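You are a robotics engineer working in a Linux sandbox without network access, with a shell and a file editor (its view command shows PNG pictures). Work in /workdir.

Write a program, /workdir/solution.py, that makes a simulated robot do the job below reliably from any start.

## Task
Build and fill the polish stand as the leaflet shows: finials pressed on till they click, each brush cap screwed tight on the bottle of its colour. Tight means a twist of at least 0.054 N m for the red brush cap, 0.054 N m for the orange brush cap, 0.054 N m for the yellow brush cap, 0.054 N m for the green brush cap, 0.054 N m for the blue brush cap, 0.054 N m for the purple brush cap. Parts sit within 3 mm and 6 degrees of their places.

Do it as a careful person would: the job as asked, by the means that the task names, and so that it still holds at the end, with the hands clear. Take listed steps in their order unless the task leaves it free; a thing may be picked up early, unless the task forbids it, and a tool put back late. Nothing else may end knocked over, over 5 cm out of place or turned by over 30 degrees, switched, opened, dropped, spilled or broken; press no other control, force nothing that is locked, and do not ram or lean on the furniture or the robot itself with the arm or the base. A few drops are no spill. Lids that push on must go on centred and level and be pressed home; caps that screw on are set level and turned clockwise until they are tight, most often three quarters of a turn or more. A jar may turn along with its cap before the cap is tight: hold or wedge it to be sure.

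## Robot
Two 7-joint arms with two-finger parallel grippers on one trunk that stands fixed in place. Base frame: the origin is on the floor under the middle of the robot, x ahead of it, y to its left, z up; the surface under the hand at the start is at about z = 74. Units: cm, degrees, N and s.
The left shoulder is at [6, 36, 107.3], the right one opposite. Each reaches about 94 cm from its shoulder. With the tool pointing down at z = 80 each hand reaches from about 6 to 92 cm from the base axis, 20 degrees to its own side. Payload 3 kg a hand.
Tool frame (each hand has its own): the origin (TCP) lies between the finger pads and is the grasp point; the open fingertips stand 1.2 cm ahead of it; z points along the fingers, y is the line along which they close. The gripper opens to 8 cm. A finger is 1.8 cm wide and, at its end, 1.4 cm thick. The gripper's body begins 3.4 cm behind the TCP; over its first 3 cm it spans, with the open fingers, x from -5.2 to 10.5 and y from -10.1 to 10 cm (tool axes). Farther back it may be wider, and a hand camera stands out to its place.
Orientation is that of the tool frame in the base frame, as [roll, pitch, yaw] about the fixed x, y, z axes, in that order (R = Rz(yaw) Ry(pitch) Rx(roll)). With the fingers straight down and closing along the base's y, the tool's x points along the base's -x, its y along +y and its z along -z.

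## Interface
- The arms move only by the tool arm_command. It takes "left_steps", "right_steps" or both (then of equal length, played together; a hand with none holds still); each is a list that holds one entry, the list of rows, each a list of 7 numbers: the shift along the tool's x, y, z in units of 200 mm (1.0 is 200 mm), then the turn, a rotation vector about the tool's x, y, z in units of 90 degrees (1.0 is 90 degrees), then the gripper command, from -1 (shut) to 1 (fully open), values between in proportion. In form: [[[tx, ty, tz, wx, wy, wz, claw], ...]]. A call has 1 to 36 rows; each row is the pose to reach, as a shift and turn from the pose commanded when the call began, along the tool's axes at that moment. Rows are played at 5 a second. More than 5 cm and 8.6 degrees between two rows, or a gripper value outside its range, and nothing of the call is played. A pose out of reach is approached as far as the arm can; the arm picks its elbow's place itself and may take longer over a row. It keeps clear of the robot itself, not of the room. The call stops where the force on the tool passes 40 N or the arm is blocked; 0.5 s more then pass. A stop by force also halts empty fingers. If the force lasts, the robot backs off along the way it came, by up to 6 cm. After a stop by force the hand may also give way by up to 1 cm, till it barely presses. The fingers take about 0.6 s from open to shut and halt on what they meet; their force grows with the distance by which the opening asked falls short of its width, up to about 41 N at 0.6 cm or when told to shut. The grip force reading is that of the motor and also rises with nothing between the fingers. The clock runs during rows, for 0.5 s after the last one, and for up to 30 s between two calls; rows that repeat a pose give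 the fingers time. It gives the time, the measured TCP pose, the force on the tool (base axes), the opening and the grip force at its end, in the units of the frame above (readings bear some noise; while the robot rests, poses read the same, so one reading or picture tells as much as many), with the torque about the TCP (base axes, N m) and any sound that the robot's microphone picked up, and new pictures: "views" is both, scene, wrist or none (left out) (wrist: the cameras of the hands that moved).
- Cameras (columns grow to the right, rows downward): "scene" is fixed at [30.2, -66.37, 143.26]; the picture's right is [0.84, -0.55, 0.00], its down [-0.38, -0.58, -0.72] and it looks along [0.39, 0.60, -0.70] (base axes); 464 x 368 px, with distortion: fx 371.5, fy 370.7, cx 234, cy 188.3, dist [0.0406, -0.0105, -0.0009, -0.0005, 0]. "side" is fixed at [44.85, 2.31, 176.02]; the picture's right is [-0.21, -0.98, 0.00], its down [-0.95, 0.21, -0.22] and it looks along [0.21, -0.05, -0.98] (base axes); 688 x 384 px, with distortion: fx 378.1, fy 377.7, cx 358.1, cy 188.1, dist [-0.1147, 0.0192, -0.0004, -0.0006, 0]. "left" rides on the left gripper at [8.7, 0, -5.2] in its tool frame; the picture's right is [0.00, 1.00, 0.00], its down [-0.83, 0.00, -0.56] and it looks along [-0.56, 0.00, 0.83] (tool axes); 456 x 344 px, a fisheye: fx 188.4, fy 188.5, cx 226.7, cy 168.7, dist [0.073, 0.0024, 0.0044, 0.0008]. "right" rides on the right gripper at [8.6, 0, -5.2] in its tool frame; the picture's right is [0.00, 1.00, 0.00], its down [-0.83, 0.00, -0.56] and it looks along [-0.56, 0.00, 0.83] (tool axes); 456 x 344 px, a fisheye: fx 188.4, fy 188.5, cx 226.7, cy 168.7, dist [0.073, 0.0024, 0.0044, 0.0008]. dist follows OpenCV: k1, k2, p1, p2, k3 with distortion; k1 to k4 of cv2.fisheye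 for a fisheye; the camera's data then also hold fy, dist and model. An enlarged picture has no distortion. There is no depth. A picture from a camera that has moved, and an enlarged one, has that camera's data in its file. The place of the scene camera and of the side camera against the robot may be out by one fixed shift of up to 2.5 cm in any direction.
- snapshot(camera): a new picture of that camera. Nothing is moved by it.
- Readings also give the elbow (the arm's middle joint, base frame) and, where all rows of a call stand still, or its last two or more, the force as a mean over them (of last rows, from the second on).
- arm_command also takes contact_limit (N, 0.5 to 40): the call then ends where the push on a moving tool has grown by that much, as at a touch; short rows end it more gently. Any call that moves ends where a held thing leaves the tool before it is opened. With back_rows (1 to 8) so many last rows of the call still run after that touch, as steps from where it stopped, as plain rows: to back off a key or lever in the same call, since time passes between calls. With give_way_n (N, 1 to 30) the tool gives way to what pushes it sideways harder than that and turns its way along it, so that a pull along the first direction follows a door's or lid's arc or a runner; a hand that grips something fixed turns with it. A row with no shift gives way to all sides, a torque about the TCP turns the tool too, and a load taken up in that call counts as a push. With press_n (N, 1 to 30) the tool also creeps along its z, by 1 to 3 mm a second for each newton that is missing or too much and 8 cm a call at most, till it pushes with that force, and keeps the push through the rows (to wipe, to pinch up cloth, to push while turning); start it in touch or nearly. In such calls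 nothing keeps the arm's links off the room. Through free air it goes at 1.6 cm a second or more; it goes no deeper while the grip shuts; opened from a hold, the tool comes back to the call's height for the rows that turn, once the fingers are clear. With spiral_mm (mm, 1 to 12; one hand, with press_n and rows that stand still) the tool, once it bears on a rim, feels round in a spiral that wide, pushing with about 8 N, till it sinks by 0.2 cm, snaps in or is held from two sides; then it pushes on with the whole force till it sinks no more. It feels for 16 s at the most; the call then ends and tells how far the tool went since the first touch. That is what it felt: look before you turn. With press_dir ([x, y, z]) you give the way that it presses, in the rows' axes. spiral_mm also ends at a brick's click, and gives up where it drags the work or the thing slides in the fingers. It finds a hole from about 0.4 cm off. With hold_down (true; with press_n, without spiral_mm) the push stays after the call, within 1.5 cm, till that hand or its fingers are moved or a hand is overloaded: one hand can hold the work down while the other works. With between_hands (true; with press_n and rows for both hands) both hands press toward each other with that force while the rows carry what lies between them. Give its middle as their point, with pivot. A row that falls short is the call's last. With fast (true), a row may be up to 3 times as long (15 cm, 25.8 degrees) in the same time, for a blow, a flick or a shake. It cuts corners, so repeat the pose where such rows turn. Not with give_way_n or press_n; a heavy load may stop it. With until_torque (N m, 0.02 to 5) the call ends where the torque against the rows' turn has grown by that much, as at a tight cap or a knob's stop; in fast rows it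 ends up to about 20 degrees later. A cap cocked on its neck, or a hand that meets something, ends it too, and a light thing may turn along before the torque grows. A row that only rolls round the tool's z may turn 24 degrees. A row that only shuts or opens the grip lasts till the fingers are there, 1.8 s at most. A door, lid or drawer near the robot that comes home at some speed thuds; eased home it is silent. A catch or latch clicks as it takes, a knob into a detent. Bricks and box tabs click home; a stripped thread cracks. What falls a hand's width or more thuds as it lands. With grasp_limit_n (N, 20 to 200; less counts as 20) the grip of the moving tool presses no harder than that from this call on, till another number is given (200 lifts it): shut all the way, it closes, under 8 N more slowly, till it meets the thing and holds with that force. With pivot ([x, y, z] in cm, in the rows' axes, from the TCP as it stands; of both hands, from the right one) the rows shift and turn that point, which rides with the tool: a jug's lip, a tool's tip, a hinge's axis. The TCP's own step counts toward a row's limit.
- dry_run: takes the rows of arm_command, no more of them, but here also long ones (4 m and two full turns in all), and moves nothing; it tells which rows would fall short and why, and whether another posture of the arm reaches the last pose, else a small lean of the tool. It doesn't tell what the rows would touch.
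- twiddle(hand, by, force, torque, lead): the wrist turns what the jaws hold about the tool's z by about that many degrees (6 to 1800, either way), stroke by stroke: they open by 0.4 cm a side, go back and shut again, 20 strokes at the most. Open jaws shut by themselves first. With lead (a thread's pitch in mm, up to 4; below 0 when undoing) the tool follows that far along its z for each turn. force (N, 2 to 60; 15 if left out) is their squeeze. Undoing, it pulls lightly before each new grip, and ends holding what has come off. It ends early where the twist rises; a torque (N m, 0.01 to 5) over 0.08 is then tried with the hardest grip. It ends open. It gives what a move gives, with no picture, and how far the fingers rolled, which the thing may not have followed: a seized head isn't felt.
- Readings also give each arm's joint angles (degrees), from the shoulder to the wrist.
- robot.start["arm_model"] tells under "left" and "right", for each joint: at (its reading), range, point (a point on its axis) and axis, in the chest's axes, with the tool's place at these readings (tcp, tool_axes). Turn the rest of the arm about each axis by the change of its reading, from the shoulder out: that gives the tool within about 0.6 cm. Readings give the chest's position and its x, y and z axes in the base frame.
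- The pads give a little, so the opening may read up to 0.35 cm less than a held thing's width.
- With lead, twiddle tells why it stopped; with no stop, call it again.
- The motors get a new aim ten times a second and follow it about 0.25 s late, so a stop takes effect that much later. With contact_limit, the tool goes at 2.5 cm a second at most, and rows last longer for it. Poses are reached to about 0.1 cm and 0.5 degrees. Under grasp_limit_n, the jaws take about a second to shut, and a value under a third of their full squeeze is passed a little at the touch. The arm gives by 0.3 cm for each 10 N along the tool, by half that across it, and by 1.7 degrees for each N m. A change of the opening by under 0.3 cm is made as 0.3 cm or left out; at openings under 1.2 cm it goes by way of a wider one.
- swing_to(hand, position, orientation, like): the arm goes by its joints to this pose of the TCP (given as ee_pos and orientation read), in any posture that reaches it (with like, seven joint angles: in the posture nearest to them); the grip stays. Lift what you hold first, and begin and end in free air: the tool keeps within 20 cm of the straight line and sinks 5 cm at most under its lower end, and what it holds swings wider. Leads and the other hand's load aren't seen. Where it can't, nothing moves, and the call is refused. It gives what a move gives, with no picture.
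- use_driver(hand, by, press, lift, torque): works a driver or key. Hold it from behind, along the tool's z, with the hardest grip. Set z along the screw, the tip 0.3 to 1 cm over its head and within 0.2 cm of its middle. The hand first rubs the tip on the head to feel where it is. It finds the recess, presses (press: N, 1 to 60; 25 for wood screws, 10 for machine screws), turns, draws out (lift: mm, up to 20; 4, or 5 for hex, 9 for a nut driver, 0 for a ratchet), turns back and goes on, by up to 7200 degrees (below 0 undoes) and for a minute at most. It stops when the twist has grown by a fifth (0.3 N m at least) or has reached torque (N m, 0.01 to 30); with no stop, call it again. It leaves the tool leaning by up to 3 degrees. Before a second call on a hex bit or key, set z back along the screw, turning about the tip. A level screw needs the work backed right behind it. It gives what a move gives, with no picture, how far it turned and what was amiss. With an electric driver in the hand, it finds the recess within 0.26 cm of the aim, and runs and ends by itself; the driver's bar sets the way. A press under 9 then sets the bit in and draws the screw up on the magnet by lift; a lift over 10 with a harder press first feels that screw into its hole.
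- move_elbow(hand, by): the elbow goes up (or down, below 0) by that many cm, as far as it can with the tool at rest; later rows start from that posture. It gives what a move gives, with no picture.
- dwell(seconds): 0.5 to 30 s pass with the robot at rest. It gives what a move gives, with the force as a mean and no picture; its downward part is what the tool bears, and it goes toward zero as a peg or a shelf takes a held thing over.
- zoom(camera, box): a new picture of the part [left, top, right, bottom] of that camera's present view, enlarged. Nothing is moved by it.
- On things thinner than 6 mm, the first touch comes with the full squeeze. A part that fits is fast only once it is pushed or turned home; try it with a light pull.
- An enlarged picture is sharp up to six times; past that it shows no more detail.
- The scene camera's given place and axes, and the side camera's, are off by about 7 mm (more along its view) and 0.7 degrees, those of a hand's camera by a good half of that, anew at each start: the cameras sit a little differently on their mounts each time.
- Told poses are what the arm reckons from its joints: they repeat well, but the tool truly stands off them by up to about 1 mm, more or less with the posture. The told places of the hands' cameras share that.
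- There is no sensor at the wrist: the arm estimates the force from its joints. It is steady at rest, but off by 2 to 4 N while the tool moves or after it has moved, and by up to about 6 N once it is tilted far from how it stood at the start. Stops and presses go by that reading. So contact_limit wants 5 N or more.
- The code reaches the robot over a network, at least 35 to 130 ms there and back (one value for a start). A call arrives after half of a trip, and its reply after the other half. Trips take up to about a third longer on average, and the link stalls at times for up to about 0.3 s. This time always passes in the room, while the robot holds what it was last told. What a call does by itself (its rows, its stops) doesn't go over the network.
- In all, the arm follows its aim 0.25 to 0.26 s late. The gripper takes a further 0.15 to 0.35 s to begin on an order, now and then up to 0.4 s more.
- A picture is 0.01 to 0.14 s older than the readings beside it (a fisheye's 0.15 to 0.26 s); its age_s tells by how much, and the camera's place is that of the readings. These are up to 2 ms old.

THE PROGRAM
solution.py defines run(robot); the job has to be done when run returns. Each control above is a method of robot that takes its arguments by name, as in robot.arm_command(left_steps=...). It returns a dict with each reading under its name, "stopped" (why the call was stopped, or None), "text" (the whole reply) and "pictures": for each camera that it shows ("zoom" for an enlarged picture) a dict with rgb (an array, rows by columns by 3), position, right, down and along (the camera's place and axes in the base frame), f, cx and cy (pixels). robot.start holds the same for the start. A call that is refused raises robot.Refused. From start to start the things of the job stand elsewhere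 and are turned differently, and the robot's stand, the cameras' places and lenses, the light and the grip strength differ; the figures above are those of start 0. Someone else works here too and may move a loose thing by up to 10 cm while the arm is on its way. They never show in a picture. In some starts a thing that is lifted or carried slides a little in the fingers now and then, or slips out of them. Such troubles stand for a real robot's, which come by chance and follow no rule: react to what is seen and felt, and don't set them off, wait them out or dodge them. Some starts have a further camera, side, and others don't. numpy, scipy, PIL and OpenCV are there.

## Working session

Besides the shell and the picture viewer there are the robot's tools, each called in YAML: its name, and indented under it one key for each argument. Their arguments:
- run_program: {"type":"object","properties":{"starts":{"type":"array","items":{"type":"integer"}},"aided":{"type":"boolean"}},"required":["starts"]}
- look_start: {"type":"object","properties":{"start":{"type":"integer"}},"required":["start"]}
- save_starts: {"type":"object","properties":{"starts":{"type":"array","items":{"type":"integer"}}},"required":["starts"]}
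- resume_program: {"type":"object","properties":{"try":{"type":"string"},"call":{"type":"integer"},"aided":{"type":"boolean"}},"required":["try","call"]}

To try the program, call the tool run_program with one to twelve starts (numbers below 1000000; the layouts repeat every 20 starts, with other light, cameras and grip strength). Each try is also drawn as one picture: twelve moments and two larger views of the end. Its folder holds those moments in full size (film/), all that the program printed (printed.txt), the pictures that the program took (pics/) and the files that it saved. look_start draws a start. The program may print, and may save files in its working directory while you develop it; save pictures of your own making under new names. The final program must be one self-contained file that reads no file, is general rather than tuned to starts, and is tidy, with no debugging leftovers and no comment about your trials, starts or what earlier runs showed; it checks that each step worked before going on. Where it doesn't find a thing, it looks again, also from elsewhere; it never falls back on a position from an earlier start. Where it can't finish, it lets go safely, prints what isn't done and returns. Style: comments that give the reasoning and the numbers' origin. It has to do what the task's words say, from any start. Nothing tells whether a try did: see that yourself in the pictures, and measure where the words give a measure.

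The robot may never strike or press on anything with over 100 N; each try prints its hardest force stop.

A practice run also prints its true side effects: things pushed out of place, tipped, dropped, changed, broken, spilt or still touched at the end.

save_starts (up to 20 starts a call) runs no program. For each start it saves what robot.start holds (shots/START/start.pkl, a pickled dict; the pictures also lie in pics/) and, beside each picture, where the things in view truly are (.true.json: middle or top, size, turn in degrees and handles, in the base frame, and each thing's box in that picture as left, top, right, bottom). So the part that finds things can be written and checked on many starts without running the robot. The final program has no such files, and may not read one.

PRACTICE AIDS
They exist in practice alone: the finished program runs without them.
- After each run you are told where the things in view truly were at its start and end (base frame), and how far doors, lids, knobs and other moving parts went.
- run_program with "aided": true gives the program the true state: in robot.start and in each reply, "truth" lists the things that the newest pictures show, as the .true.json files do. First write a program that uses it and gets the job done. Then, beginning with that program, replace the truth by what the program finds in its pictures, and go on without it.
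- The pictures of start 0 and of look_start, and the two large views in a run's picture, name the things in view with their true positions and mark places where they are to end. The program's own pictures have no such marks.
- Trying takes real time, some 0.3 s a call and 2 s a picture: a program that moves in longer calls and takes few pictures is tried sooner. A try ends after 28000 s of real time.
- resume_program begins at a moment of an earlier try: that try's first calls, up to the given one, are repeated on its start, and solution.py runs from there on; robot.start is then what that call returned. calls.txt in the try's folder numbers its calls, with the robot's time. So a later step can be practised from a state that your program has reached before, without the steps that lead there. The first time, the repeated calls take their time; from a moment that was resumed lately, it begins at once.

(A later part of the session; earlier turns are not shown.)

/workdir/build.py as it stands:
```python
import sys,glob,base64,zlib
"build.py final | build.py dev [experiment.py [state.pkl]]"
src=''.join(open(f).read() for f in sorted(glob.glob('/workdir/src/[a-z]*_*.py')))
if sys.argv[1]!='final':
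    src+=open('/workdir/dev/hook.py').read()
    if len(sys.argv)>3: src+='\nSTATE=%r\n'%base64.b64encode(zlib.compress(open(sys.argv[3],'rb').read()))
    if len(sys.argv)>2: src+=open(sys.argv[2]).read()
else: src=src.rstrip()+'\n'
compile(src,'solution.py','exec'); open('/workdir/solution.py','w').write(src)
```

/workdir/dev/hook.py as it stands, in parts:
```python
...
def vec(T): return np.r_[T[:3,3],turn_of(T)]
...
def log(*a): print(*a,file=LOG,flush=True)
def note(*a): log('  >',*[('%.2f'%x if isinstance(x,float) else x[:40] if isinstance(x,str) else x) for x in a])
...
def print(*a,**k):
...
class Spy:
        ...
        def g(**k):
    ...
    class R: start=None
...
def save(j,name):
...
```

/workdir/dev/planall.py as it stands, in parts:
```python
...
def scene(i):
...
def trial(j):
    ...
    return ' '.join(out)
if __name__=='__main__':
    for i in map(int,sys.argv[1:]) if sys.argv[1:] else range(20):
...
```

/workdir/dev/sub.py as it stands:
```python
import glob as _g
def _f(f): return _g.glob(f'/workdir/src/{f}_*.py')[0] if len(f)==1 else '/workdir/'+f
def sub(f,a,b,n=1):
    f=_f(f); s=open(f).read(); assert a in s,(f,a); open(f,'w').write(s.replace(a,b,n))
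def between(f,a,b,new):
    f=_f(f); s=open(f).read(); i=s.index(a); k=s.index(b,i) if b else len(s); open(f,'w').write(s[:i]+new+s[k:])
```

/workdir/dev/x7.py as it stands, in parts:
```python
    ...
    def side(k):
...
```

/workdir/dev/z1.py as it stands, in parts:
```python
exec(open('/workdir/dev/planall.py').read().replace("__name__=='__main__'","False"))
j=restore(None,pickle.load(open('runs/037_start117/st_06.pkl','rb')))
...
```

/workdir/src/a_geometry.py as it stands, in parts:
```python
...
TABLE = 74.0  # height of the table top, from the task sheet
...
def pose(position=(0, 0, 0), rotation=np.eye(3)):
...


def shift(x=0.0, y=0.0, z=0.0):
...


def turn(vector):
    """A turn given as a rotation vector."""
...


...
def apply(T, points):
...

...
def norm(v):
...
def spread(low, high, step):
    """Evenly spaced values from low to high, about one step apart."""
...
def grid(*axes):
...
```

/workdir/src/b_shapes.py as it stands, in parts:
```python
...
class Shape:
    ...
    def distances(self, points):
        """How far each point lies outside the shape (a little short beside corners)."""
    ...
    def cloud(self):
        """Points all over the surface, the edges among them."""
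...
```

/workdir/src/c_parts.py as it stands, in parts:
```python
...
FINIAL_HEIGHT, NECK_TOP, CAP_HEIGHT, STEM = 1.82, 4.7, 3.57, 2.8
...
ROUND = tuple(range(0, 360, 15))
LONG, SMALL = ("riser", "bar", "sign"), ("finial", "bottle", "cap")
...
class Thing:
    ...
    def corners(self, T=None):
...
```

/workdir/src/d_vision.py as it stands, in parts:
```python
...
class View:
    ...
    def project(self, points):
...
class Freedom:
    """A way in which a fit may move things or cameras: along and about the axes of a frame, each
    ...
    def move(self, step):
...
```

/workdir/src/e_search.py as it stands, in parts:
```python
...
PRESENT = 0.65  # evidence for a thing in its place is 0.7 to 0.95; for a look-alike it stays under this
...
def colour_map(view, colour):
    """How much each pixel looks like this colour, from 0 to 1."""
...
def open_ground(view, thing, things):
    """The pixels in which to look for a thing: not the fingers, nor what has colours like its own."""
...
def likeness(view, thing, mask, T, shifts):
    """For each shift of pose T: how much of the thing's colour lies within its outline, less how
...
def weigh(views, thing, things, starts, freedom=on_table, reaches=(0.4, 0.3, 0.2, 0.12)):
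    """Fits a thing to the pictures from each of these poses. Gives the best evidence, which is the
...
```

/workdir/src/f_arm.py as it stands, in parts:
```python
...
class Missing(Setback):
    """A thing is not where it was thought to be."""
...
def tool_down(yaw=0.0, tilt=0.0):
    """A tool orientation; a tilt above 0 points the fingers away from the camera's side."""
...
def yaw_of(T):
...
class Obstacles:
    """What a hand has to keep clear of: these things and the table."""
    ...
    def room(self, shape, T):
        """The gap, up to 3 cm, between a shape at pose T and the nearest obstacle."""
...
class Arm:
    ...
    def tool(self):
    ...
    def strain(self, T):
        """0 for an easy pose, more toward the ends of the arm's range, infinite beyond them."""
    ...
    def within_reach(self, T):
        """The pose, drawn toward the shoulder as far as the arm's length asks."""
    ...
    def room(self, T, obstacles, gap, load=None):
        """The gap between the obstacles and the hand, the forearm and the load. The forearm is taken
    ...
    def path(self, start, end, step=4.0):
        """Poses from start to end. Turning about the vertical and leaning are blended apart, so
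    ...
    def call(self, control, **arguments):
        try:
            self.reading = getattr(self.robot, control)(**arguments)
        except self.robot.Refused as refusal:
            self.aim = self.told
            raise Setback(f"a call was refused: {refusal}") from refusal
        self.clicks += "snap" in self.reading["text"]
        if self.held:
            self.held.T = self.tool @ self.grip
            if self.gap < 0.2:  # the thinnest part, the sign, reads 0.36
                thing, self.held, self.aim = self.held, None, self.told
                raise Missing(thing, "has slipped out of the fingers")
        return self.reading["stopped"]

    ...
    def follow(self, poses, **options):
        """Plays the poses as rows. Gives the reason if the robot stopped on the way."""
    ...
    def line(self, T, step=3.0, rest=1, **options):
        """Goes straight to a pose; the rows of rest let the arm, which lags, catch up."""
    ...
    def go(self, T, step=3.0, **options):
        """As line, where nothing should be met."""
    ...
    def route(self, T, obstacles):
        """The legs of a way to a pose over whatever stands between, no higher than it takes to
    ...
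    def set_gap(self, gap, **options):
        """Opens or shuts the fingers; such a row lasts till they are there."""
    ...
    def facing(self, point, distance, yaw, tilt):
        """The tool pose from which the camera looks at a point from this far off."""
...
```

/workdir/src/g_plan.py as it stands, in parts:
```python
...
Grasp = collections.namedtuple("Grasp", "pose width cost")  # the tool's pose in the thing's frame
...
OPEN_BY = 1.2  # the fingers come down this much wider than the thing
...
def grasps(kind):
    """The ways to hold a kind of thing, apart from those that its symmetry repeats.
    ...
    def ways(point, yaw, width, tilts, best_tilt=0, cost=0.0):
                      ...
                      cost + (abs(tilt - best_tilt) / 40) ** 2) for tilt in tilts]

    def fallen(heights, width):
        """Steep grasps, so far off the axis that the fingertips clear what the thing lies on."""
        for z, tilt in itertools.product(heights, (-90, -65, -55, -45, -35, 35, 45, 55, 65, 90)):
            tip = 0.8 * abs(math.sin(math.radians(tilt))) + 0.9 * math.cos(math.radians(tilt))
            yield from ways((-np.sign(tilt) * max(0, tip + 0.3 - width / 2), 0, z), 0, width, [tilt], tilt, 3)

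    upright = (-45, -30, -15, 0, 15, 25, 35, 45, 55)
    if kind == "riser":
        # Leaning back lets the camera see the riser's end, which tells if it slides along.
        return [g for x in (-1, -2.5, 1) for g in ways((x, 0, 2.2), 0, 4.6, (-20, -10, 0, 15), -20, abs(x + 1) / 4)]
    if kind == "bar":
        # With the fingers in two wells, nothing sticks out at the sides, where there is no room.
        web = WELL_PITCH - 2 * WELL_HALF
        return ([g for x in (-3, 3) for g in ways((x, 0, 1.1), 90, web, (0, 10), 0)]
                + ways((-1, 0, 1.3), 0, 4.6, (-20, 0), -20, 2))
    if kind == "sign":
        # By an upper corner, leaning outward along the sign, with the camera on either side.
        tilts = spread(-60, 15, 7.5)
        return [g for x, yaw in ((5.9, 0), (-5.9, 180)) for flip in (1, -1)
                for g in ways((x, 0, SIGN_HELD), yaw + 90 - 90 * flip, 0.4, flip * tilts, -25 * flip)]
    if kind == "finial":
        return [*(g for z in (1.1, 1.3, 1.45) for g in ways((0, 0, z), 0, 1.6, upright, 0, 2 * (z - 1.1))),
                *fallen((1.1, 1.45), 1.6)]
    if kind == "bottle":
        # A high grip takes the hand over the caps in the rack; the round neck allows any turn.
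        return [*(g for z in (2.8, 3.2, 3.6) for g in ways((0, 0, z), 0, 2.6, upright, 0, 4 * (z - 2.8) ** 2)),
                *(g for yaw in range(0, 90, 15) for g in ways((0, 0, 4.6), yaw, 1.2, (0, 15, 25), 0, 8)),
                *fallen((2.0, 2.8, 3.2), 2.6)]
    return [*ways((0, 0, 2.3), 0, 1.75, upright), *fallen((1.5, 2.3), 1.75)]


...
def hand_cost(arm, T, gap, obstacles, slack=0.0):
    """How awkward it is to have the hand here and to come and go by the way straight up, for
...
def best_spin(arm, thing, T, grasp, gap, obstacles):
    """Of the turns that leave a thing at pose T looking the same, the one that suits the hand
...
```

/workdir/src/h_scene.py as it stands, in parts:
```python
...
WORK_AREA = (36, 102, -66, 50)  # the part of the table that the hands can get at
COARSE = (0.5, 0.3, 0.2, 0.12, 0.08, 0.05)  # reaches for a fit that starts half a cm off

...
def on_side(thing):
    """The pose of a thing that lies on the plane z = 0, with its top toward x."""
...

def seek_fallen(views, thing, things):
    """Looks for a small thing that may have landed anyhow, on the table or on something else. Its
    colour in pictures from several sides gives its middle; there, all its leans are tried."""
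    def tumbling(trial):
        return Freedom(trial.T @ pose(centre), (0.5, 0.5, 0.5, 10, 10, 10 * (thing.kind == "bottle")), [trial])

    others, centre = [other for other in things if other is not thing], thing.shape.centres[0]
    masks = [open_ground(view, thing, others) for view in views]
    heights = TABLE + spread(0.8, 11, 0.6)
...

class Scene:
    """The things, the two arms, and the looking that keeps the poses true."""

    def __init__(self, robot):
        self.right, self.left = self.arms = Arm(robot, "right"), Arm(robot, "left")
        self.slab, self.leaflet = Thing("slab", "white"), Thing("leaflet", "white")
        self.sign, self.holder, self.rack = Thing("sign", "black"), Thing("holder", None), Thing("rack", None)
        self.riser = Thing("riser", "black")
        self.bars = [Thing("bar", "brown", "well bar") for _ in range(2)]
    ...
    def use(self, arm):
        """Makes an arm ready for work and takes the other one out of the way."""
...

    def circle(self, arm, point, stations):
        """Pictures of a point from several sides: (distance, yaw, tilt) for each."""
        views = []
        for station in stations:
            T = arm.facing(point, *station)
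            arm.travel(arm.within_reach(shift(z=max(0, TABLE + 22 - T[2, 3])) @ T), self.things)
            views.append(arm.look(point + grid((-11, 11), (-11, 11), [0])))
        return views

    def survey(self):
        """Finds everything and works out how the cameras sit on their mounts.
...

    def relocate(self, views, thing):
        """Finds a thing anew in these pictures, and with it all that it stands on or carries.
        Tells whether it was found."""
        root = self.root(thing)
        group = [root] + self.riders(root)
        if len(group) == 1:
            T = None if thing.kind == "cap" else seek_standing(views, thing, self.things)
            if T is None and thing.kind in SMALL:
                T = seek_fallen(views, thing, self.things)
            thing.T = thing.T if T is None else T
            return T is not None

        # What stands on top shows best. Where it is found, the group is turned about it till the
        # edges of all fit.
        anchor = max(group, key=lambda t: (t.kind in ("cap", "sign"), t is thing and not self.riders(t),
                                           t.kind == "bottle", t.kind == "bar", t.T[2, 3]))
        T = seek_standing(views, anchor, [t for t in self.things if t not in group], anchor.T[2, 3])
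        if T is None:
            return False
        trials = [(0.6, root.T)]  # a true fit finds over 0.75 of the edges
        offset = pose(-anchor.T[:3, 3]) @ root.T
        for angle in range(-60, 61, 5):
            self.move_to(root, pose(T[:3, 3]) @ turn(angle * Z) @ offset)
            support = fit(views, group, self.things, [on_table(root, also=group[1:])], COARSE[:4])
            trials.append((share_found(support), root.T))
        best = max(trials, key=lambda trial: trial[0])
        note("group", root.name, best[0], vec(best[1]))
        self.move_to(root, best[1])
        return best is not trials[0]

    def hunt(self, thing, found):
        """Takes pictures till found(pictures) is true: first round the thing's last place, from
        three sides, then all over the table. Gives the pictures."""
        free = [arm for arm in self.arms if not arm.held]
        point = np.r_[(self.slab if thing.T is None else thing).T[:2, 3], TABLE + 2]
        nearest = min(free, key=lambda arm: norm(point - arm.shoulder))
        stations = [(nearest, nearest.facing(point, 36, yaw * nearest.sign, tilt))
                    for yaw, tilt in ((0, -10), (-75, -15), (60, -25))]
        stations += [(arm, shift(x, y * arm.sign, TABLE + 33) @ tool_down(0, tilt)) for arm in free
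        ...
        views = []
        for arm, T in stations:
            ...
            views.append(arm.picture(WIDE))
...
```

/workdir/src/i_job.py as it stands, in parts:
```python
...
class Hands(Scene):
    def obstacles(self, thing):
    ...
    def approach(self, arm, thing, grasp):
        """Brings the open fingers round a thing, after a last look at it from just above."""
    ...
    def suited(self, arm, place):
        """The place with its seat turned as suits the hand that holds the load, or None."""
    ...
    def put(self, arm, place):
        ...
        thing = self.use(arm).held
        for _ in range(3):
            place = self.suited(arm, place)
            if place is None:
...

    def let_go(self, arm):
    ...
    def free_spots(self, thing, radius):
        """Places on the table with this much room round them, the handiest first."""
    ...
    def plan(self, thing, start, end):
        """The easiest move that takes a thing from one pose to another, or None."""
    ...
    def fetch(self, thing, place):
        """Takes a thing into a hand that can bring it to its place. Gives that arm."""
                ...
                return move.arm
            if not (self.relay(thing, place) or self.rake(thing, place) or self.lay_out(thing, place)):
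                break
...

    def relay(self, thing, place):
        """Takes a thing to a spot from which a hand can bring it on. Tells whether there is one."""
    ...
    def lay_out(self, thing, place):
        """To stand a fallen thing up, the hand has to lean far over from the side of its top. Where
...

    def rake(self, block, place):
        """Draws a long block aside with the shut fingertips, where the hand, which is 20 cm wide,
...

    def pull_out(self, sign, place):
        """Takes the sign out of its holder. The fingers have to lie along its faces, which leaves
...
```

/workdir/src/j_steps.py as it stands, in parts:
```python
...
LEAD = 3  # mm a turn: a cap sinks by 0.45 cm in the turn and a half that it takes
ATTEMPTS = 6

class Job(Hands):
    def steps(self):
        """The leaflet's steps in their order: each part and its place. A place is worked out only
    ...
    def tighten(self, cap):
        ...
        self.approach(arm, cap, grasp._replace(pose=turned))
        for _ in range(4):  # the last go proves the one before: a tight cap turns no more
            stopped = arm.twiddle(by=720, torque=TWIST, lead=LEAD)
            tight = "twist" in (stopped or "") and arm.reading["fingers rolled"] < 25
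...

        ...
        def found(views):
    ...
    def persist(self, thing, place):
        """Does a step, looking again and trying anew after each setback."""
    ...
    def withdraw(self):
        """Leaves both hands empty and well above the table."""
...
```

```bash
cd /workdir && cat > /tmp/ed.py <<'EOF'
exec(open('/workdir/dev/sub.py').read())
between('g','    def fallen(heights','    upright = (','''    def fallen(heights, width):
        """Steep grasps, so far off the axis that the fingertips clear what the thing lies on."""
        for z, tilt in itertools.product(heights, (35, 45, 55, 65, 90, 115)):
            tip = 0.8 * abs(math.sin(math.radians(tilt))) + 0.9 * abs(math.cos(math.radians(tilt)))
            for sign in (-1, 1):
                yield from ways((-sign * max(0, tip + 0.3 - width / 2), 0, z), 0, width, [sign * tilt], sign * tilt, 3)

    def endwise(length, width):
        """By top and foot, for a thing that lies along a wall."""
        for roll, tilt in itertools.product((-90, 90), (-30, -15, 0, 15, 30)):
            T = turn(roll * X) @ shift(z=max(0, 1.5 - width / 2)) @ tool_down(0, tilt) @ shift(z=-0.4)
            yield Grasp(shift(z=length / 2) @ T, length, 4 + (tilt / 40) ** 2)

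''')
sub('g','''                *fallen((1.1, 1.45), 1.6)]''','''                *fallen((1.1, 1.45), 1.6), *endwise(FINIAL_HEIGHT, 1.6)]''')
sub('g','''                *fallen((2.0, 2.8, 3.2), 2.6)]''','''                *fallen((1.0, 2.0, 2.8, 3.2), 2.6), *endwise(NECK_TOP, 2.6)]''')
EOF
python3 /tmp/ed.py; cat > dev/z2.py <<'EOF'
"offline: can a bottle that lies at a random place be brought to its well?"
exec(open('/workdir/dev/planall.py').read().replace("__name__=='__main__'","False"))
kind=sys.argv[1]; rng=np.random.default_rng(int(sys.argv[2]))
for n in range(int(sys.argv[3])):
    i=rng.integers(20); j=scene(i); steps=j.steps()
    k=dict(bottle=5+rng.integers(6),finial=3+rng.integers(2),cap=11+rng.integers(6))[kind]
    for _ in range(k):
        t,p=next(steps); t.T,t.base=p.T,p.base
    t,p=next(steps); obs=j.obstacles(t); t.base=None
    while True:
        f=rng.random()**1.5; xy=t.T[:2,3]*(1-f)+p.T[:2,3]*f+rng.normal(size=2)*2.5
        T=shift(*xy,TABLE)@turn(rng.uniform(0,360)*Z)@on_side(t)
        if obs.room(t.shape,shift(z=.3)@T)>0.1: break
    t.T=T; out=[]; t0=time.time()
    def pick(thing,move): out.append('%s%.0f(%d)'%(move.arm.side[0],move.cost,math.degrees(math.acos(-move.grasp.pose[2,2])))); move.arm.held=thing
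    def put(arm,place): arm.held.T=place.T; arm.held.base=place.base; arm.held=None; out.append('>' if place.T[2,2]>.9 else '_')
    j.pick,j.put=pick,put
    try: j.fetch(t,p)
    except Setback: out.append('FAIL')
    print(i,t.name,T[:2,3].round(1),round(math.degrees(math.atan2(T[1,2],T[0,2]))),' '.join(out),'%.0fs'%(time.time()-t0),flush=True)
EOF
(timeout 500 python3 dev/z2.py bottle 1 40 > /tmp/z2a.txt &  timeout 500 python3 dev/z2.py bottle 2 40 > /tmp/z2b.txt; wait); cat /tmp/z2a.txt /tmp/z2b.txt
```

```text
9 red bottle [75.7 -2.2] 152 l6(89) _ l5(45) 26s
5 orange bottle [ 58.1 -14.4] -166 r4(65) 1s
16 blue bottle [52.4 -8.3] 145 l5(89) _ r4(45) 20s
18 blue bottle [62.4 16. ] -136 l5(89) _ l5(45) 21s
9 orange bottle [60.9 -0.8] -147 l5(89) _ l5(45) 26s
16 blue bottle [47.3 -4.9] -70 r5(89) _ r4(45) 20s
19 yellow bottle [63.1  1.7] -148 l5(89) _ l5(65) 28s
17 green bottle [48.6  9.5] -61 l5(45) 1s
6 green bottle [51.6 13.3] -111 l5(55) 1s
14 blue bottle [53.9 11.5] 38 r4(89) _ r4(45) 19s
7 red bottle [62.8 -0.8] -164 r5(65) 2s
17 blue bottle [60.5 -6.2] 93 l4(65) 1s
18 orange bottle [47.7 -4.9] -121 r4(65) 1s
11 purple bottle [62.4 -1.4] -10 l9(89) _ r4(45) 14s
17 orange bottle [ 53.2 -13.3] -112 FAIL 36s
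7 red bottle [63.2 -2.1] -178 r5(65) 2s
5 orange bottle [ 50.8 -17.7] 45 l4(89) _ r5(45) 22s
19 orange bottle [ 52.3 -10.8] 72 r5(89) _ l5(65) 20s
0 yellow bottle [64.9 20.1] 137 l5(65) 0s
14 red bottle [65.1  1.1] -91 FAIL 43s
17 purple bottle [ 76.6 -12.2] -70 r7(55) 1s
14 red bottle [61.2 -4.8] 134 l4(89) _ l5(65) 24s
19 purple bottle [66.3  2.4] -75 FAIL 43s
11 red bottle [56.6 -0.3] -78 r5(89) _ l5(65) 20s
15 blue bottle [48.7 -4.8] 69 l4(65) 1s
12 red bottle [65.2  1.4] 94 r5(89) _ l5(65) 18s
13 blue bottle [55.4  4.9] -142 r4(65) 1s
9 green bottle [58.3  9. ] 167 l5(55) 2s
18 yellow bottle [62.7 13.8] 33 r5(89) _ l5(65) 16s
10 yellow bottle [56.6 28.8] 122 l5(65) 0s
9 yellow bottle [64.7  8.7] 42 r4(89) _ l5(65) 18s
3 green bottle [61.5  2.3] 153 r5(89) _ l4(45) 24s
16 blue bottle [50.7 -4. ] -123 r5(65) 1s
6 red bottle [68.7 13.9] -110 FAIL 47s
14 green bottle [60.9 20.9] -54 l4(89) _ l4(45) 17s
11 red bottle [61.2 -0.9] 158 l5(65) 1s
9 yellow bottle [63.5 -3. ] 14 FAIL 26s
10 orange bottle [56.  10.2] 71 r6(89) _ l5(45) 19s
19 blue bottle [53.2 -5.2] -60 FAIL 46s
7 green bottle [66.1  0.4] -178 l6(55) 2s
10 yellow bottle [50.2 39.5] -7 l5(45) 1s
7 purple bottle [55.9 -9.4] -172 r5(45) 1s
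12 green bottle [51.1 11. ] -139 l4(45) 1s
0 blue bottle [44.7 19.8] 31 l5(65) 1s
2 blue bottle [54.1 -6.5] -9 r5(89) _ r5(45) 20s
7 red bottle [54.6  6.3] -103 r5(65) 1s
12 blue bottle [61.2  6.6] -34 r5(115) _ r5(45) 19s
16 orange bottle [ 45.9 -12.7] 42 l4(89) _ r4(45) 25s
2 yellow bottle [66.5 17.9] -109 l5(89) _ r5(45) 19s
12 green bottle [52.1 11.3] 106 l7(45) 1s
17 red bottle [66.9  2.8] 178 FAIL 49s
11 yellow bottle [65.7 14. ] 15 l5(89) _ r5(45) 12s
14 orange bottle [53.8 -4.5] 95 l6(65) 1s
1 green bottle [48.2  7.1] 83 l4(65) > l1(0) 15s
2 green bottle [67.5  7.4] -64 l6(89) _ l4(45) 21s
7 purple bottle [ 55.7 -11. ] 21 r5(89) _ r4(45) 18s
18 blue bottle [61.2  8.8] -124 FAIL 39s
8 blue bottle [55.5  6.4] -67 r4(65) > r1(0) 18s
9 orange bottle [64.5  2.4] -161 l5(89) _ l5(45) 25s
13 red bottle [68.5 13.8] -54 FAIL 12s
6 orange bottle [52.3 -7.9] 33 l4(89) _ r4(45) 25s
3 orange bottle [ 47.9 -12.3] -137 r4(65) 1s
```

```bash
cd /workdir && cat > /tmp/ed.py <<'EOF'
exec(open('/workdir/dev/sub.py').read())
between('g','    def fallen(heights','    upright = (','''    def fallen(heights, length, width):
        """Steep grasps, so far off the axis that the fingertips clear what the thing lies on. In a
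        tight spot it is taken by top and foot, or just by its upper side."""
        for z, tilt, sign in itertools.product(heights, (35, 45, 55, 65, 90), (-1, 1)):
            tip = 0.8 * math.sin(math.radians(tilt)) + 0.9 * math.cos(math.radians(tilt))
            yield from ways((-sign * max(0, tip + 0.3 - width / 2), 0, z), 0, width, [sign * tilt], sign * tilt, 3)
        for (yaw, span), out in itertools.product(((0, length), (180, length), (90, width), (-90, width)), (0.8, 0.1)):
            for side in ways((0, 0, max(width / 2 - out, 1.4 - width / 2)), yaw, span, (-30, -15, 0, 15, 30), 0, 5 - out):
                yield side._replace(pose=shift(z=min(length, 4) / 2) @ turn(90 * X) @ side.pose)

''')
sub('g','''*fallen((1.1, 1.45), 1.6), *endwise(FINIAL_HEIGHT, 1.6)]''','''*fallen((1.1, 1.45), FINIAL_HEIGHT, 1.6)]''')
sub('g','''*fallen((1.0, 2.0, 2.8, 3.2), 2.6), *endwise(NECK_TOP, 2.6)]''','''*fallen((2.0, 2.8, 3.2), NECK_TOP, 2.6)]''')
sub('g','''*fallen((1.5, 2.3), 1.75)]''','''*fallen((1.5, 2.3), CAP_HEIGHT, 1.75)]''')
EOF
python3 /tmp/ed.py; sed -n 14,36p src/g_plan.py
```

```text
    """The ways to hold a kind of thing, apart from those that its symmetry repeats.

    Each puts a point of the pads, 0.4 ahead of the TCP, at a point of the thing, with the hand
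    tilted about the line along which the fingers close, which lengthens the reach.
    """
    def ways(point, yaw, width, tilts, best_tilt=0, cost=0.0):
        return [Grasp(pose(point) @ tool_down(yaw, tilt) @ shift(z=-0.4), width,
                      cost + (abs(tilt - best_tilt) / 40) ** 2) for tilt in tilts]

    def fallen(heights, length, width):
        """Steep grasps, so far off the axis that the fingertips clear what the thing lies on. In a
        tight spot it is taken by top and foot, or just by its upper side."""
        for z, tilt, sign in itertools.product(heights, (35, 45, 55, 65, 90), (-1, 1)):
            tip = 0.8 * math.sin(math.radians(tilt)) + 0.9 * math.cos(math.radians(tilt))
            yield from ways((-sign * max(0, tip + 0.3 - width / 2), 0, z), 0, width, [sign * tilt], sign * tilt, 3)
        for (yaw, span), out in itertools.product(((0, length), (180, length), (90, width), (-90, width)), (0.8, 0.1)):
            for side in ways((0, 0, max(width / 2 - out, 1.4 - width / 2)), yaw, span, (-30, -15, 0, 15, 30), 0, 5 - out):
                yield side._replace(pose=shift(z=min(length, 4) / 2) @ turn(90 * X) @ side.pose)

    upright = (-45, -30, -15, 0, 15, 25, 35, 45, 55)
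    if kind == "riser":
        # Leaning back lets the camera see the riser's end, which tells if it slides along.
        return [g for x in (-1, -2.5, 1) for g in ways((x, 0, 2.2), 0, 4.6, (-20, -10, 0, 15), -20, abs(x + 1) / 4)]
```

```bash
cd /workdir && cat > /tmp/ed.py <<'EOF'
exec(open('/workdir/dev/sub.py').read())
between('g','        for (yaw, span), out in','    upright = (','''        for yaw, span, out in ((0, length, 0.4), (90, width, 0.4), (90, width, width / 2 - 0.2)):
            for way in [way for flip in (0, 180) for way in ways(out * Z, yaw + flip, span, (-30, -15, 0, 15, 30), 0, 3 + out)]:
                yield way._replace(pose=shift(z=length / 2) @ turn(90 * X) @ way.pose)

''')
EOF
python3 /tmp/ed.py; (timeout 560 python3 dev/z2.py bottle 1 40 > /tmp/z2a.txt &  timeout 560 python3 dev/z2.py bottle 2 40 > /tmp/z2b.txt; wait); cat /tmp/z2a.txt /tmp/z2b.txt | grep FAIL; cat /tmp/z2a.txt /tmp/z2b.txt | wc -l
```

```text
17 orange bottle [ 53.2 -13.3] -112 FAIL 38s
14 red bottle [65.1  1.1] -91 FAIL 46s
19 purple bottle [66.3  2.4] -75 FAIL 47s
6 red bottle [68.7 13.9] -110 FAIL 45s
9 yellow bottle [63.5 -3. ] 14 FAIL 29s
19 blue bottle [53.2 -5.2] -60 FAIL 48s
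17 red bottle [66.9  2.8] 178 FAIL 53s
18 blue bottle [61.2  8.8] -124 FAIL 42s
13 red bottle [68.5 13.8] -54 FAIL 13s
62
```

```bash
cd /workdir && cat > dev/z3.py <<'EOF'
exec(open('/workdir/dev/planall.py').read().replace("__name__=='__main__'","False"))
for i,col,x,y,yaw in [(17,'orange',53.2,-13.3,-112),(14,'red',65.1,1.1,-91),(19,'purple',66.3,2.4,-75),(6,'red',68.7,13.9,-110),(9,'yellow',63.5,-3,14),(19,'blue',53.2,-5.2,-60),(17,'red',66.9,2.8,178),(18,'blue',61.2,8.8,-124),(13,'red',68.5,13.8,-54)]:
    j=scene(i)
    for t,p in j.steps():
        if t is j.bottles[col]: break
        t.T,t.base=p.T,p.base
    t.T=shift(x,y,TABLE)@turn(yaw*Z)@on_side(t); obs=j.obstacles(t)
    ok=[(a.side[0],k) for a in j.arms for k,g in enumerate(grasps('bottle')) if best_spin(a,t,t.T,g.pose,g.width+OPEN_BY,obs)[1]<math.inf]
    nb=sorted((round(Obstacles([o]).room(t.shape,shift(z=3.01)@t.T) if 0 else t.shape.distances(apply(inv(t.T)@o.T,o.shape.cloud())).min(),1),o.name) for o in j.things if o is not t)[:3]
    print(i,col,len(ok),ok[:5],len(j.free_spots(t,14)),nb)
EOF
python3 dev/z3.py
```

```text
17 orange 0 [] 66 [(np.float64(-0.4), 'slab'), (np.float64(0.1), 'well bar'), (np.float64(0.9), 'red bottle')]
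14 red 0 [] 67 [(np.float64(3.5), 'yellow bottle'), (np.float64(4.7), 'rack'), (np.float64(6.1), 'orange cap')]
19 purple 0 [] 67 [(np.float64(1.8), 'rack'), (np.float64(2.2), 'red bottle'), (np.float64(3.4), 'orange cap')]
6 red 9 [('r', 75), ('r', 76), ('r', 83), ('r', 84), ('l', 75)] 79 [(np.float64(2.7), 'rack'), (np.float64(3.6), 'blue cap'), (np.float64(3.6), 'yellow bottle')]
9 yellow 0 [] 72 [(np.float64(0.8), 'slab'), (np.float64(1.1), 'well bar'), (np.float64(3.3), 'riser')]
19 blue 12 [('r', 76), ('r', 77), ('r', 78), ('r', 81), ('r', 82)] 66 [(np.float64(1.5), 'orange bottle'), (np.float64(2.1), 'slab'), (np.float64(2.6), 'well bar')]
17 red 0 [] 60 [(np.float64(4.2), 'rack'), (np.float64(5.2), 'purple cap'), (np.float64(5.7), 'orange cap')]
18 blue 12 [('r', 75), ('r', 76), ('r', 77), ('r', 82), ('r', 83)] 65 [(np.float64(1.1), 'red bottle'), (np.float64(3.1), 'yellow bottle'), (np.float64(3.7), 'purple bottle')]
13 red 6 [('r', 75), ('r', 76), ('r', 83), ('l', 75), ('l', 76)] 80 [(np.float64(2.3), 'rack'), (np.float64(3.3), 'red cap'), (np.float64(5.0), 'purple cap')]
```

```bash
cd /workdir && cat > dev/z3.py <<'EOF'
exec(open('/workdir/dev/planall.py').read().replace("__name__=='__main__'","False"))
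for i,col,x,y,yaw in [(6,'red',68.7,13.9,-110),(19,'blue',53.2,-5.2,-60),(18,'blue',61.2,8.8,-124),(13,'red',68.5,13.8,-54)]:
    j=scene(i)
    for t,p in j.steps():
        if t is j.bottles[col]: break
        t.T,t.base=p.T,p.base
    t.T=shift(x,y,TABLE)@turn(yaw*Z)@on_side(t); obs=j.obstacles(t)
    G=grasps('bottle')
    print([(a.side[0],k,vec(g.pose).round(1),round(c,1)) for a in j.arms for k,g in enumerate(G) for c in [best_spin(a,t,t.T,g.pose,g.width+OPEN_BY,obs)[1]] if c<math.inf][:3])
    for spot,yaw in itertools.product(j.free_spots(t,14)[:12:3],(90,45,135,0,180)):
        s=spot.seat@turn(yaw*Z)@on_side(t)
        print(spot.seat[:2,3],yaw,bool(j.plan(t,t.T,s)),bool(j.plan(t,s,p.T)),end=' | ')
    print()
EOF
python3 dev/z3.py
```

```text
[('r', 75, array([   0.2,   -0.7,    2.4,   29.6, -110.4, -110.4]), np.float64(0.8)), ('r', 76, array([   0.1,   -0.8,    2.4,   15.7, -119.3, -119.3]), np.float64(1.7)), ('r', 83, array([  0.1,  -0.8,   2.4, -89.4, -11.8,  11.8]), np.float64(2.5))]
[50. 12.] 90 True True | [50. 12.] 45 True True | [50. 12.] 135 True True | [50. 12.] 0 True True | [50. 12.] 180 True True | [54. 16.] 90 True True | [54. 16.] 45 True True | [54. 16.] 135 True True | [54. 16.] 0 True True | [54. 16.] 180 True True | [46. 16.] 90 True True | [46. 16.] 45 True True | [46. 16.] 135 True True | [46. 16.] 0 True True | [46. 16.] 180 True True | [50. 20.] 90 True True | [50. 20.] 45 True True | [50. 20.] 135 True True | [50. 20.] 0 True True | [50. 20.] 180 True True | 
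[('r', 76, array([   0.1,   -0.8,    2.4,   15.7, -119.3, -119.3]), np.float64(2.7)), ('r', 77, array([  0. ,  -0.8,   2.4,   0. , 127.3, 127.3]), np.float64(2.5)), ('r', 78, array([ -0.1,  -0.8,   2.4,  15.7, 119.3, 119.3]), np.float64(2.7))]
[46.  8.] 90 True True | [46.  8.] 45 True True | [46.  8.] 135 True True | [46.  8.] 0 True True | [46.  8.] 180 True True | [46. 12.] 90 True True | [46. 12.] 45 True True | [46. 12.] 135 True True | [46. 12.] 0 True True | [46. 12.] 180 True True | [42. 16.] 90 True True | [42. 16.] 45 True True | [42. 16.] 135 True True | [42. 16.] 0 True True | [42. 16.] 180 True True | [50. 24.] 90 True True | [50. 24.] 45 True True | [50. 24.] 135 True True | [50. 24.] 0 True True | [50. 24.] 180 True True | 
[('r', 75, array([   0.2,   -0.7,    2.4,   29.6, -110.4, -110.4]), np.float64(0.5)), ('r', 76, array([   0.1,   -0.8,    2.4,   15.7, -119.3, -119.3]), np.float64(0.5)), ('r', 77, array([  0. ,  -0.8,   2.4,   0. , 127.3, 127.3]), np.float64(1.3))]
[46. 12.] 90 True True | [46. 12.] 45 True True | [46. 12.] 135 True True | [46. 12.] 0 True True | [46. 12.] 180 True True | [46. 16.] 90 True True | [46. 16.] 45 True True | [46. 16.] 135 True True | [46. 16.] 0 True True | [46. 16.] 180 True True | [46. 20.] 90 True True | [46. 20.] 45 True True | [46. 20.] 135 True True | [46. 20.] 0 True True | [46. 20.] 180 True True | [50. 24.] 90 True True | [50. 24.] 45 True True | [50. 24.] 135 True True | [50. 24.] 0 True True | [50. 24.] 180 True True | 
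[('r', 75, array([   0.2,   -0.7,    2.4,   29.6, -110.4, -110.4]), np.float64(2.6)), ('r', 76, array([   0.1,   -0.8,    2.4,   15.7, -119.3, -119.3]), np.float64(2.5)), ('r', 83, array([  0.1,  -0.8,   2.4, -89.4, -11.8,  11.8]), np.float64(0.6))]
[42.  0.] 90 True True | [42.  0.] 45 True True | [42.  0.] 135 True True | [42.  0.] 0 True True | [42.  0.] 180 True True | [46. 12.] 90 True True | [46. 12.] 45 True True | [46. 12.] 135 True True | [46. 12.] 0 True True | [46. 12.] 180 True True | [46. 16.] 90 True True | [46. 16.] 45 True True | [46. 16.] 135 True True | [46. 16.] 0 True True | [46. 16.] 180 True True | [50. 20.] 90 True True | [50. 20.] 45 True True | [50. 20.] 135 True True | [50. 20.] 0 True True | [50. 20.] 180 True True | 
```

```bash
cd /workdir && cat > /tmp/ed.py <<'EOF'
exec(open('/workdir/dev/sub.py').read())
between('i','    def rake(self','    def pull_out','''    def rake(self, thing, place):
        """Draws a thing aside with the shut fingertips, where the hand, which is 20 cm wide, has no
        room to grasp it. Tells whether that was of any use."""
        obstacles, middle = self.obstacles(thing), thing.corners().mean(0)
        is_long = thing.kind in LONG
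        for pull, heading in itertools.product(range(2, 9), (90, -90) if is_long else range(0, 360, 30)):
            way = pose(middle) @ turn((yaw_of(thing.T) + heading) * Z)
            along, back, bottom, top = way[:3, 0], *apply(inv(way), thing.corners())[:, (0, 2, 2)].T
            if any(obstacles.room(thing.shape, pose(k * along + Z) @ thing.T) < 0.5 for k in range(1, pull + 1)):
                continue
            end = pose(pull * along) @ thing.T
            for (yaw, half), tilt, arm in itertools.product(((180, 0.9), (0, 0.9), (90, 1.45), (-90, 1.45)), (0, 12, 25), self.arms):
                tip = shift(back.min() - half - 0.1, 0, max(bottom.min() + 0.5, top.max() - 1.3))
                tools = [way @ shift(x) @ tip @ tool_down(yaw, tilt) @ shift(z=-1.2) for x in (-0.6, pull)]
                if sum(hand_cost(arm, T, 0, obstacles) for T in tools) < math.inf:
                    if not self.plan(thing, end, place.T if is_long else end):
                        break
                    note("rake", arm.side, pull, heading, yaw, tilt)
                    self.approach(arm, thing, Grasp(inv(thing.T) @ tools[0], -OPEN_BY, 0))
                    arm.go(tools[1], 0.4, rest=2, contact_limit=15)
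                    thing.T = end
                    self.let_go(arm)
                    return True
        return False

''')
sub('i','''self.relay(thing, place) or self.rake(thing, place) or self.lay_out(thing, place)''','''self.relay(thing, place) or self.lay_out(thing, place) or self.rake(thing, place)''')
sub('i','''        for _ in range(3):
            move = self.plan(thing, thing.T, place.T)''','''        for _ in range(4):
            move = self.plan(thing, thing.T, place.T)''')
sub('dev/z2.py','''    j.pick,j.put=pick,put
''','''    j.pick,j.put=pick,put
    j.approach=lambda *a: out.append(str(R[-1])); j.let_go=lambda a:0
    for a in j.arms: a.go=lambda *a,**k:0
    if len(sys.argv)>4 and j.plan(t,t.T,t.T): continue
''')
EOF
python3 /tmp/ed.py; (timeout 560 python3 dev/z2.py bottle 1 40 x > /tmp/z2a.txt &  timeout 560 python3 dev/z2.py bottle 2 40 x > /tmp/z2b.txt; wait); cat /tmp/z2a.txt /tmp/z2b.txt
```

```text
17 orange bottle [ 53.2 -13.3] -112 FAIL 49s
14 red bottle [65.1  1.1] -91 ('rake', 'left', 3, 150, 180, 12) l4(89) _ l5(65) 77s
19 purple bottle [66.3  2.4] -75 ('rake', 'left', 5, 240, 90, 0) r6(119) _ r4(45) 83s
15 red bottle [65.7 -0.4] 144 FAIL 69s
9 red bottle [79.6 -2.5] -62 FAIL 7s
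6 red bottle [68.7 13.9] -110 ('rake', 'right', 2, 150, 90, 0) l5(89) _ l5(65) 78s
9 yellow bottle [63.5 -3. ] 14 ('rake', 'left', 3, 0, -90, 12) r8(89) _ l5(65) 49s
19 blue bottle [53.2 -5.2] -60 ('rake', 'right', 2, 150, -90, 0) r5(119) _ r5(45) 68s
17 red bottle [66.9  2.8] 178 ('rake', 'right', 2, 30, 180, 0) l4(89) _ r5(45) 74s
18 blue bottle [61.2  8.8] -124 ('rake', 'right', 2, 330, 90, 12) r5(89) _ l5(45) 60s
13 red bottle [68.5 13.8] -54 ('rake', 'right', 2, 150, 90, 0) r7(89) _ r5(45) 21s
11 green bottle [70.9 -2.2] 102 FAIL 44s
```

```bash
cd /workdir && cat > /tmp/ed.py <<'EOF'
exec(open('/workdir/dev/sub.py').read())
between('h','def seek_fallen','class Scene','''def best_lean(views, thing, things, point):
    """Tries all the ways in which a small thing may lie with its middle near a point. Gives the best
    evidence and the pose that has it."""
    def tumbling(trial):
        return Freedom(trial.T @ pose(centre), (0.5, 0.5, 0.5, 10, 10, 10 * is_square), [trial])

    others, centre = [other for other in things if other is not thing], thing.shape.centres[0]
    masks, is_square = [open_ground(view, thing, others) for view in views], thing.shape.turns != ROUND
    shifts = grid(*[spread(-0.8, 0.8, 0.4)] * 3)
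    starts = []
    for lean in (0, 25, 50, 72, 90, 108, 180):
        for yaw, spin in itertools.product(range(0, 360 if lean % 180 else 1, 20), range(0, 90 if is_square else 1, 30)):
            T = pose(point) @ turn(yaw * Z) @ turn(lean * Y) @ turn(spin * Z) @ pose(-centre)
            scores = sum(likeness(view, thing, mask, T, shifts) for view, mask in zip(views, masks))
            starts.append((scores.max(), pose(shifts[scores.argmax()]) @ T))
    starts = [T for _, T in sorted(starts, key=lambda start: -start[0])[:40]]
    return weigh(views, thing, others, starts, tumbling, COARSE[:5])


def seek_fallen(views, thing, things):
    """Looks for a small thing that may have landed anyhow, on the table or on something else, by
    its colour in pictures from several sides. Gives its pose, or None."""
    heights = TABLE + spread(0.8, 11, 0.6)
    points = grid(spread(*WORK_AREA[:2], 0.6), spread(*WORK_AREA[2:], 0.6), heights)
    likes = []
    for view in views:
        like = colour_map(view, thing.colour) * open_ground(view, thing, things)
        like = cv2.GaussianBlur(like, (0, 0), view.focal * thing.shape.halves[0, 0] / 50)
        pixels = view.project(points.reshape(-1, len(heights), 3)).astype(np.float32)
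        likes.append(cv2.remap(like, pixels, None, cv2.INTER_LINEAR).ravel())
    likes = np.sort(likes, 0)
    merit = likes[-2] + likes.mean(0) / 2  # it takes two pictures to fix a point
    best = (PRESENT, None)
    for _ in range(3):
        if merit.max() > 0.3:
            point = points[merit.argmax()]
            merit[np.linalg.norm(points - point, axis=1) < 2.5] = 0
            best = max(best, best_lean(views, thing, things, point), key=lambda found: found[0])
    note("fallen", thing.name, best[0])
    return best[1]


''')
sub('h','''    def circle(self, arm, point, stations):''','''    def circle(self, arm, point, stations, radius=11):''')
sub('h','''grid((-11, 11), (-11, 11), [0])''','''radius * grid((-1, 1), (-1, 1), [0])''')
sub('h','''            if T is None and thing.kind in SMALL:
                T = seek_fallen(views, thing, self.things)
''','''            if thing.kind in SMALL:
                T = seek_fallen(views, thing, self.things) if T is None else T
                T = None if T is None else self.inspect(thing, apply(T, thing.shape.centres[0]))
''')
sub('h','''    def relocate(self''','''    def nearest_free(self, point):
        return min((arm for arm in self.arms if not arm.held), key=lambda arm: norm(point - arm.shoulder))

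    def inspect(self, thing, point):
        """Looks closely how a small thing lies. Gives its pose, or None if it is not there."""
        arm = self.use(self.nearest_free(point))
        views = self.circle(arm, point, [(26, yaw * arm.sign, tilt) for yaw, tilt in SIDES], 4)
        evidence, T = best_lean(views, thing, self.things, point)
        note("inspect", evidence, vec(T), T[:3, 2])
        if abs(T[2, 3] - TABLE) < 0.3 and T[2, 2] > 0.99:
            T = shift(*T[:2, 3], TABLE) @ turn(yaw_of(T) * Z)
        return T if evidence > PRESENT else None

    def relocate(self''')
sub('h','''        nearest = min(free, key=lambda arm: norm(point - arm.shoulder))
        stations = [(nearest, nearest.facing(point, 36, yaw * nearest.sign, tilt))
                    for yaw, tilt in ((0, -10), (-75, -15), (60, -25))]''','''        nearest = self.nearest_free(point)
        stations = [(nearest, nearest.facing(point, 36, yaw * nearest.sign, tilt)) for yaw, tilt in SIDES]''')
sub('h','''COARSE = (''','''SIDES = ((0, -10), (-75, -15), (60, -25))  # a hand's yaws and tilts for a look from three sides
COARSE = (''')
sub('j','ATTEMPTS = 6','ATTEMPTS = 8')
sub('f','''            if self.gap < 0.2:  # the thinnest part, the sign, reads 0.36''','''            if self.gap < 0.2 or "left the tool" in self.reading["text"]:  # the sign reads 0.36''')
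EOF
python3 /tmp/ed.py; sed -n '/def hunt/,$p' src/h_scene.py; cat dev/x12.py | head -40
```

```text
    def hunt(self, thing, found):
        """Takes pictures till found(pictures) is true: first round the thing's last place, from
        three sides, then all over the table. Gives the pictures."""
        free = [arm for arm in self.arms if not arm.held]
        point = np.r_[(self.slab if thing.T is None else thing).T[:2, 3], TABLE + 2]
        nearest = self.nearest_free(point)
        stations = [(nearest, nearest.facing(point, 36, yaw * nearest.sign, tilt)) for yaw, tilt in SIDES]
        stations += [(arm, shift(x, y * arm.sign, TABLE + 33) @ tool_down(0, tilt)) for arm in free
                     for x, y, tilt in ((58, 0, 0), (70, 8, 25), (76, 28, 0), (58, 26, 0), (58, 52, 0), (40, 16, 0))]
        views = []
        for arm, T in stations:
            self.use(arm).travel(arm.within_reach(T), self.things)
            views.append(arm.picture(WIDE))
            if len(views) > 1 and found(views[-3:]):
                return views
        raise Missing(thing, "is nowhere to be seen")


def lower_test(job,arm,place,offsets):
    thing=arm.held
    place=job.suited(arm,place)
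    arm.travel(place.tool(arm,place.depth+1.5),job.things)
    job.aim_at(arm,place)
    for k,(off,own) in enumerate(offsets):
        job.lower(arm,place,off)
        h=thing.T[2,3]-place.T[2,3]
        log('TEST',thing.name,off,own,'h %.2f'%h,(thing.T-place.T)[:2,3])
        if h>0.3:
            if own:
                for r,a in [(0.12,a) for a in range(0,360,60)]+[(0.24,a) for a in range(0,360,45)]:
                    arm.line(shift(off[0]+r*math.cos(math.radians(a)),off[1]+r*math.sin(math.radians(a)))@place.tool(arm,h-0.35),rest=1)
                    if thing.T[2,3]-place.T[2,3]<h-0.15: break
            else: arm.feel()
            log('RESULT',thing.name,own,'h %.2f'%(thing.T[2,3]-place.T[2,3]),(thing.T-place.T)[:2,3],arm.force)
        arm.go(shift(z=place.depth+1.5-thing.T[2,3]+place.T[2,3])@arm.tool,0.4,rest=3)
        arm.travel(place.tool(arm,place.depth+1.5),job.things)
        g=arm.grip.copy(); job.aim_at(arm,place); log('GRIPCHANGE',vec(arm.grip@inv(g)))
def run(robot):
  try:
    job=Job(Spy(robot)); job.survey()
    O=lambda r:[((r,0),0),((-r,0),1),((0,r),0),((0,-r),1),((-r*.7,-r*.7),0),((r*.7,r*.7),1)]
    for thing,place in job.steps():
        if thing.name in('riser','well bar') or thing is job.finials[0] or thing.name in ('orange bottle','orange cap'):
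            log('==== STEP',thing.name)
            if thing.kind in SMALL or thing is job.bars[0]:
                arm=job.fetch(thing,place); lower_test(job,arm,place,O(0.15 if thing.kind in('cap','finial') else 0.22))
            job.persist(thing,place)
    job.withdraw()
  except Exception: print(traceback.format_exc()[-1500:])
```

```bash
cd /workdir && cat > dev/drop.py <<'EOF'
# practice only: lets chosen loads fall on the way, to exercise the recovery
import glob
KINDS=('bottle',); LAST='yellow bottle'
rng=np.random.default_rng(int(time.time()*1000)%100000)
dropped=set()
_put=Hands.put
def put(s,arm,place):
    t=arm.held
    if t.kind in KINDS and t not in dropped and place.base is not None:
        dropped.add(t); s.use(arm)
        p=s.suited(arm,place)
        if p:
            obs=s.obstacles(t)
            poses=[arm.within_reach(P) for leg in arm.route(p.tool(arm,p.depth+1.5),obs) for P in arm.path(*leg)]
            k=int(len(poses)*rng.random()**1.3)
            if k: arm.follow(poses[:k])
            T=arm.sag@arm.aim
            if t.kind in SMALL and rng.random()<0.7:
                for _ in range(10):
                    U=shift(z=rng.uniform(0,3))@T@turn(rng.choice([-1,1])*rng.uniform(25,45)*(X if rng.random()<.3 else Y))
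                    if arm.strain(U)<math.inf and arm.room(U,obs,arm.gap,t)>1 and U[2,2]<-.6:
                        arm.line(U); break
            log('DROP',t.name,vec(t.T)); arm.held=None; arm.set_gap(arm.gap+1.2); arm.set_gap(0)
            raise Missing(t,'was dropped')
    return _put(s,arm,place)
Hands.put=put
def run(robot):
  try:
    job=Job(Spy(robot)); job.survey()
    for thing,place in job.steps():
        save(job,'%02d'%len(glob.glob('st_*.pkl'))); log('==== STEP',thing.name,'cpu %.0f'%time.process_time())
        try: job.persist(thing,place)
        except Setback as s:
            print('FAILED',thing.name,s); job.withdraw()
        if thing.name==LAST: break
    job.withdraw()
  except Exception: print(traceback.format_exc()[-1500:])
EOF
python3 build.py dev dev/drop.py
```

```text
(no output)
```

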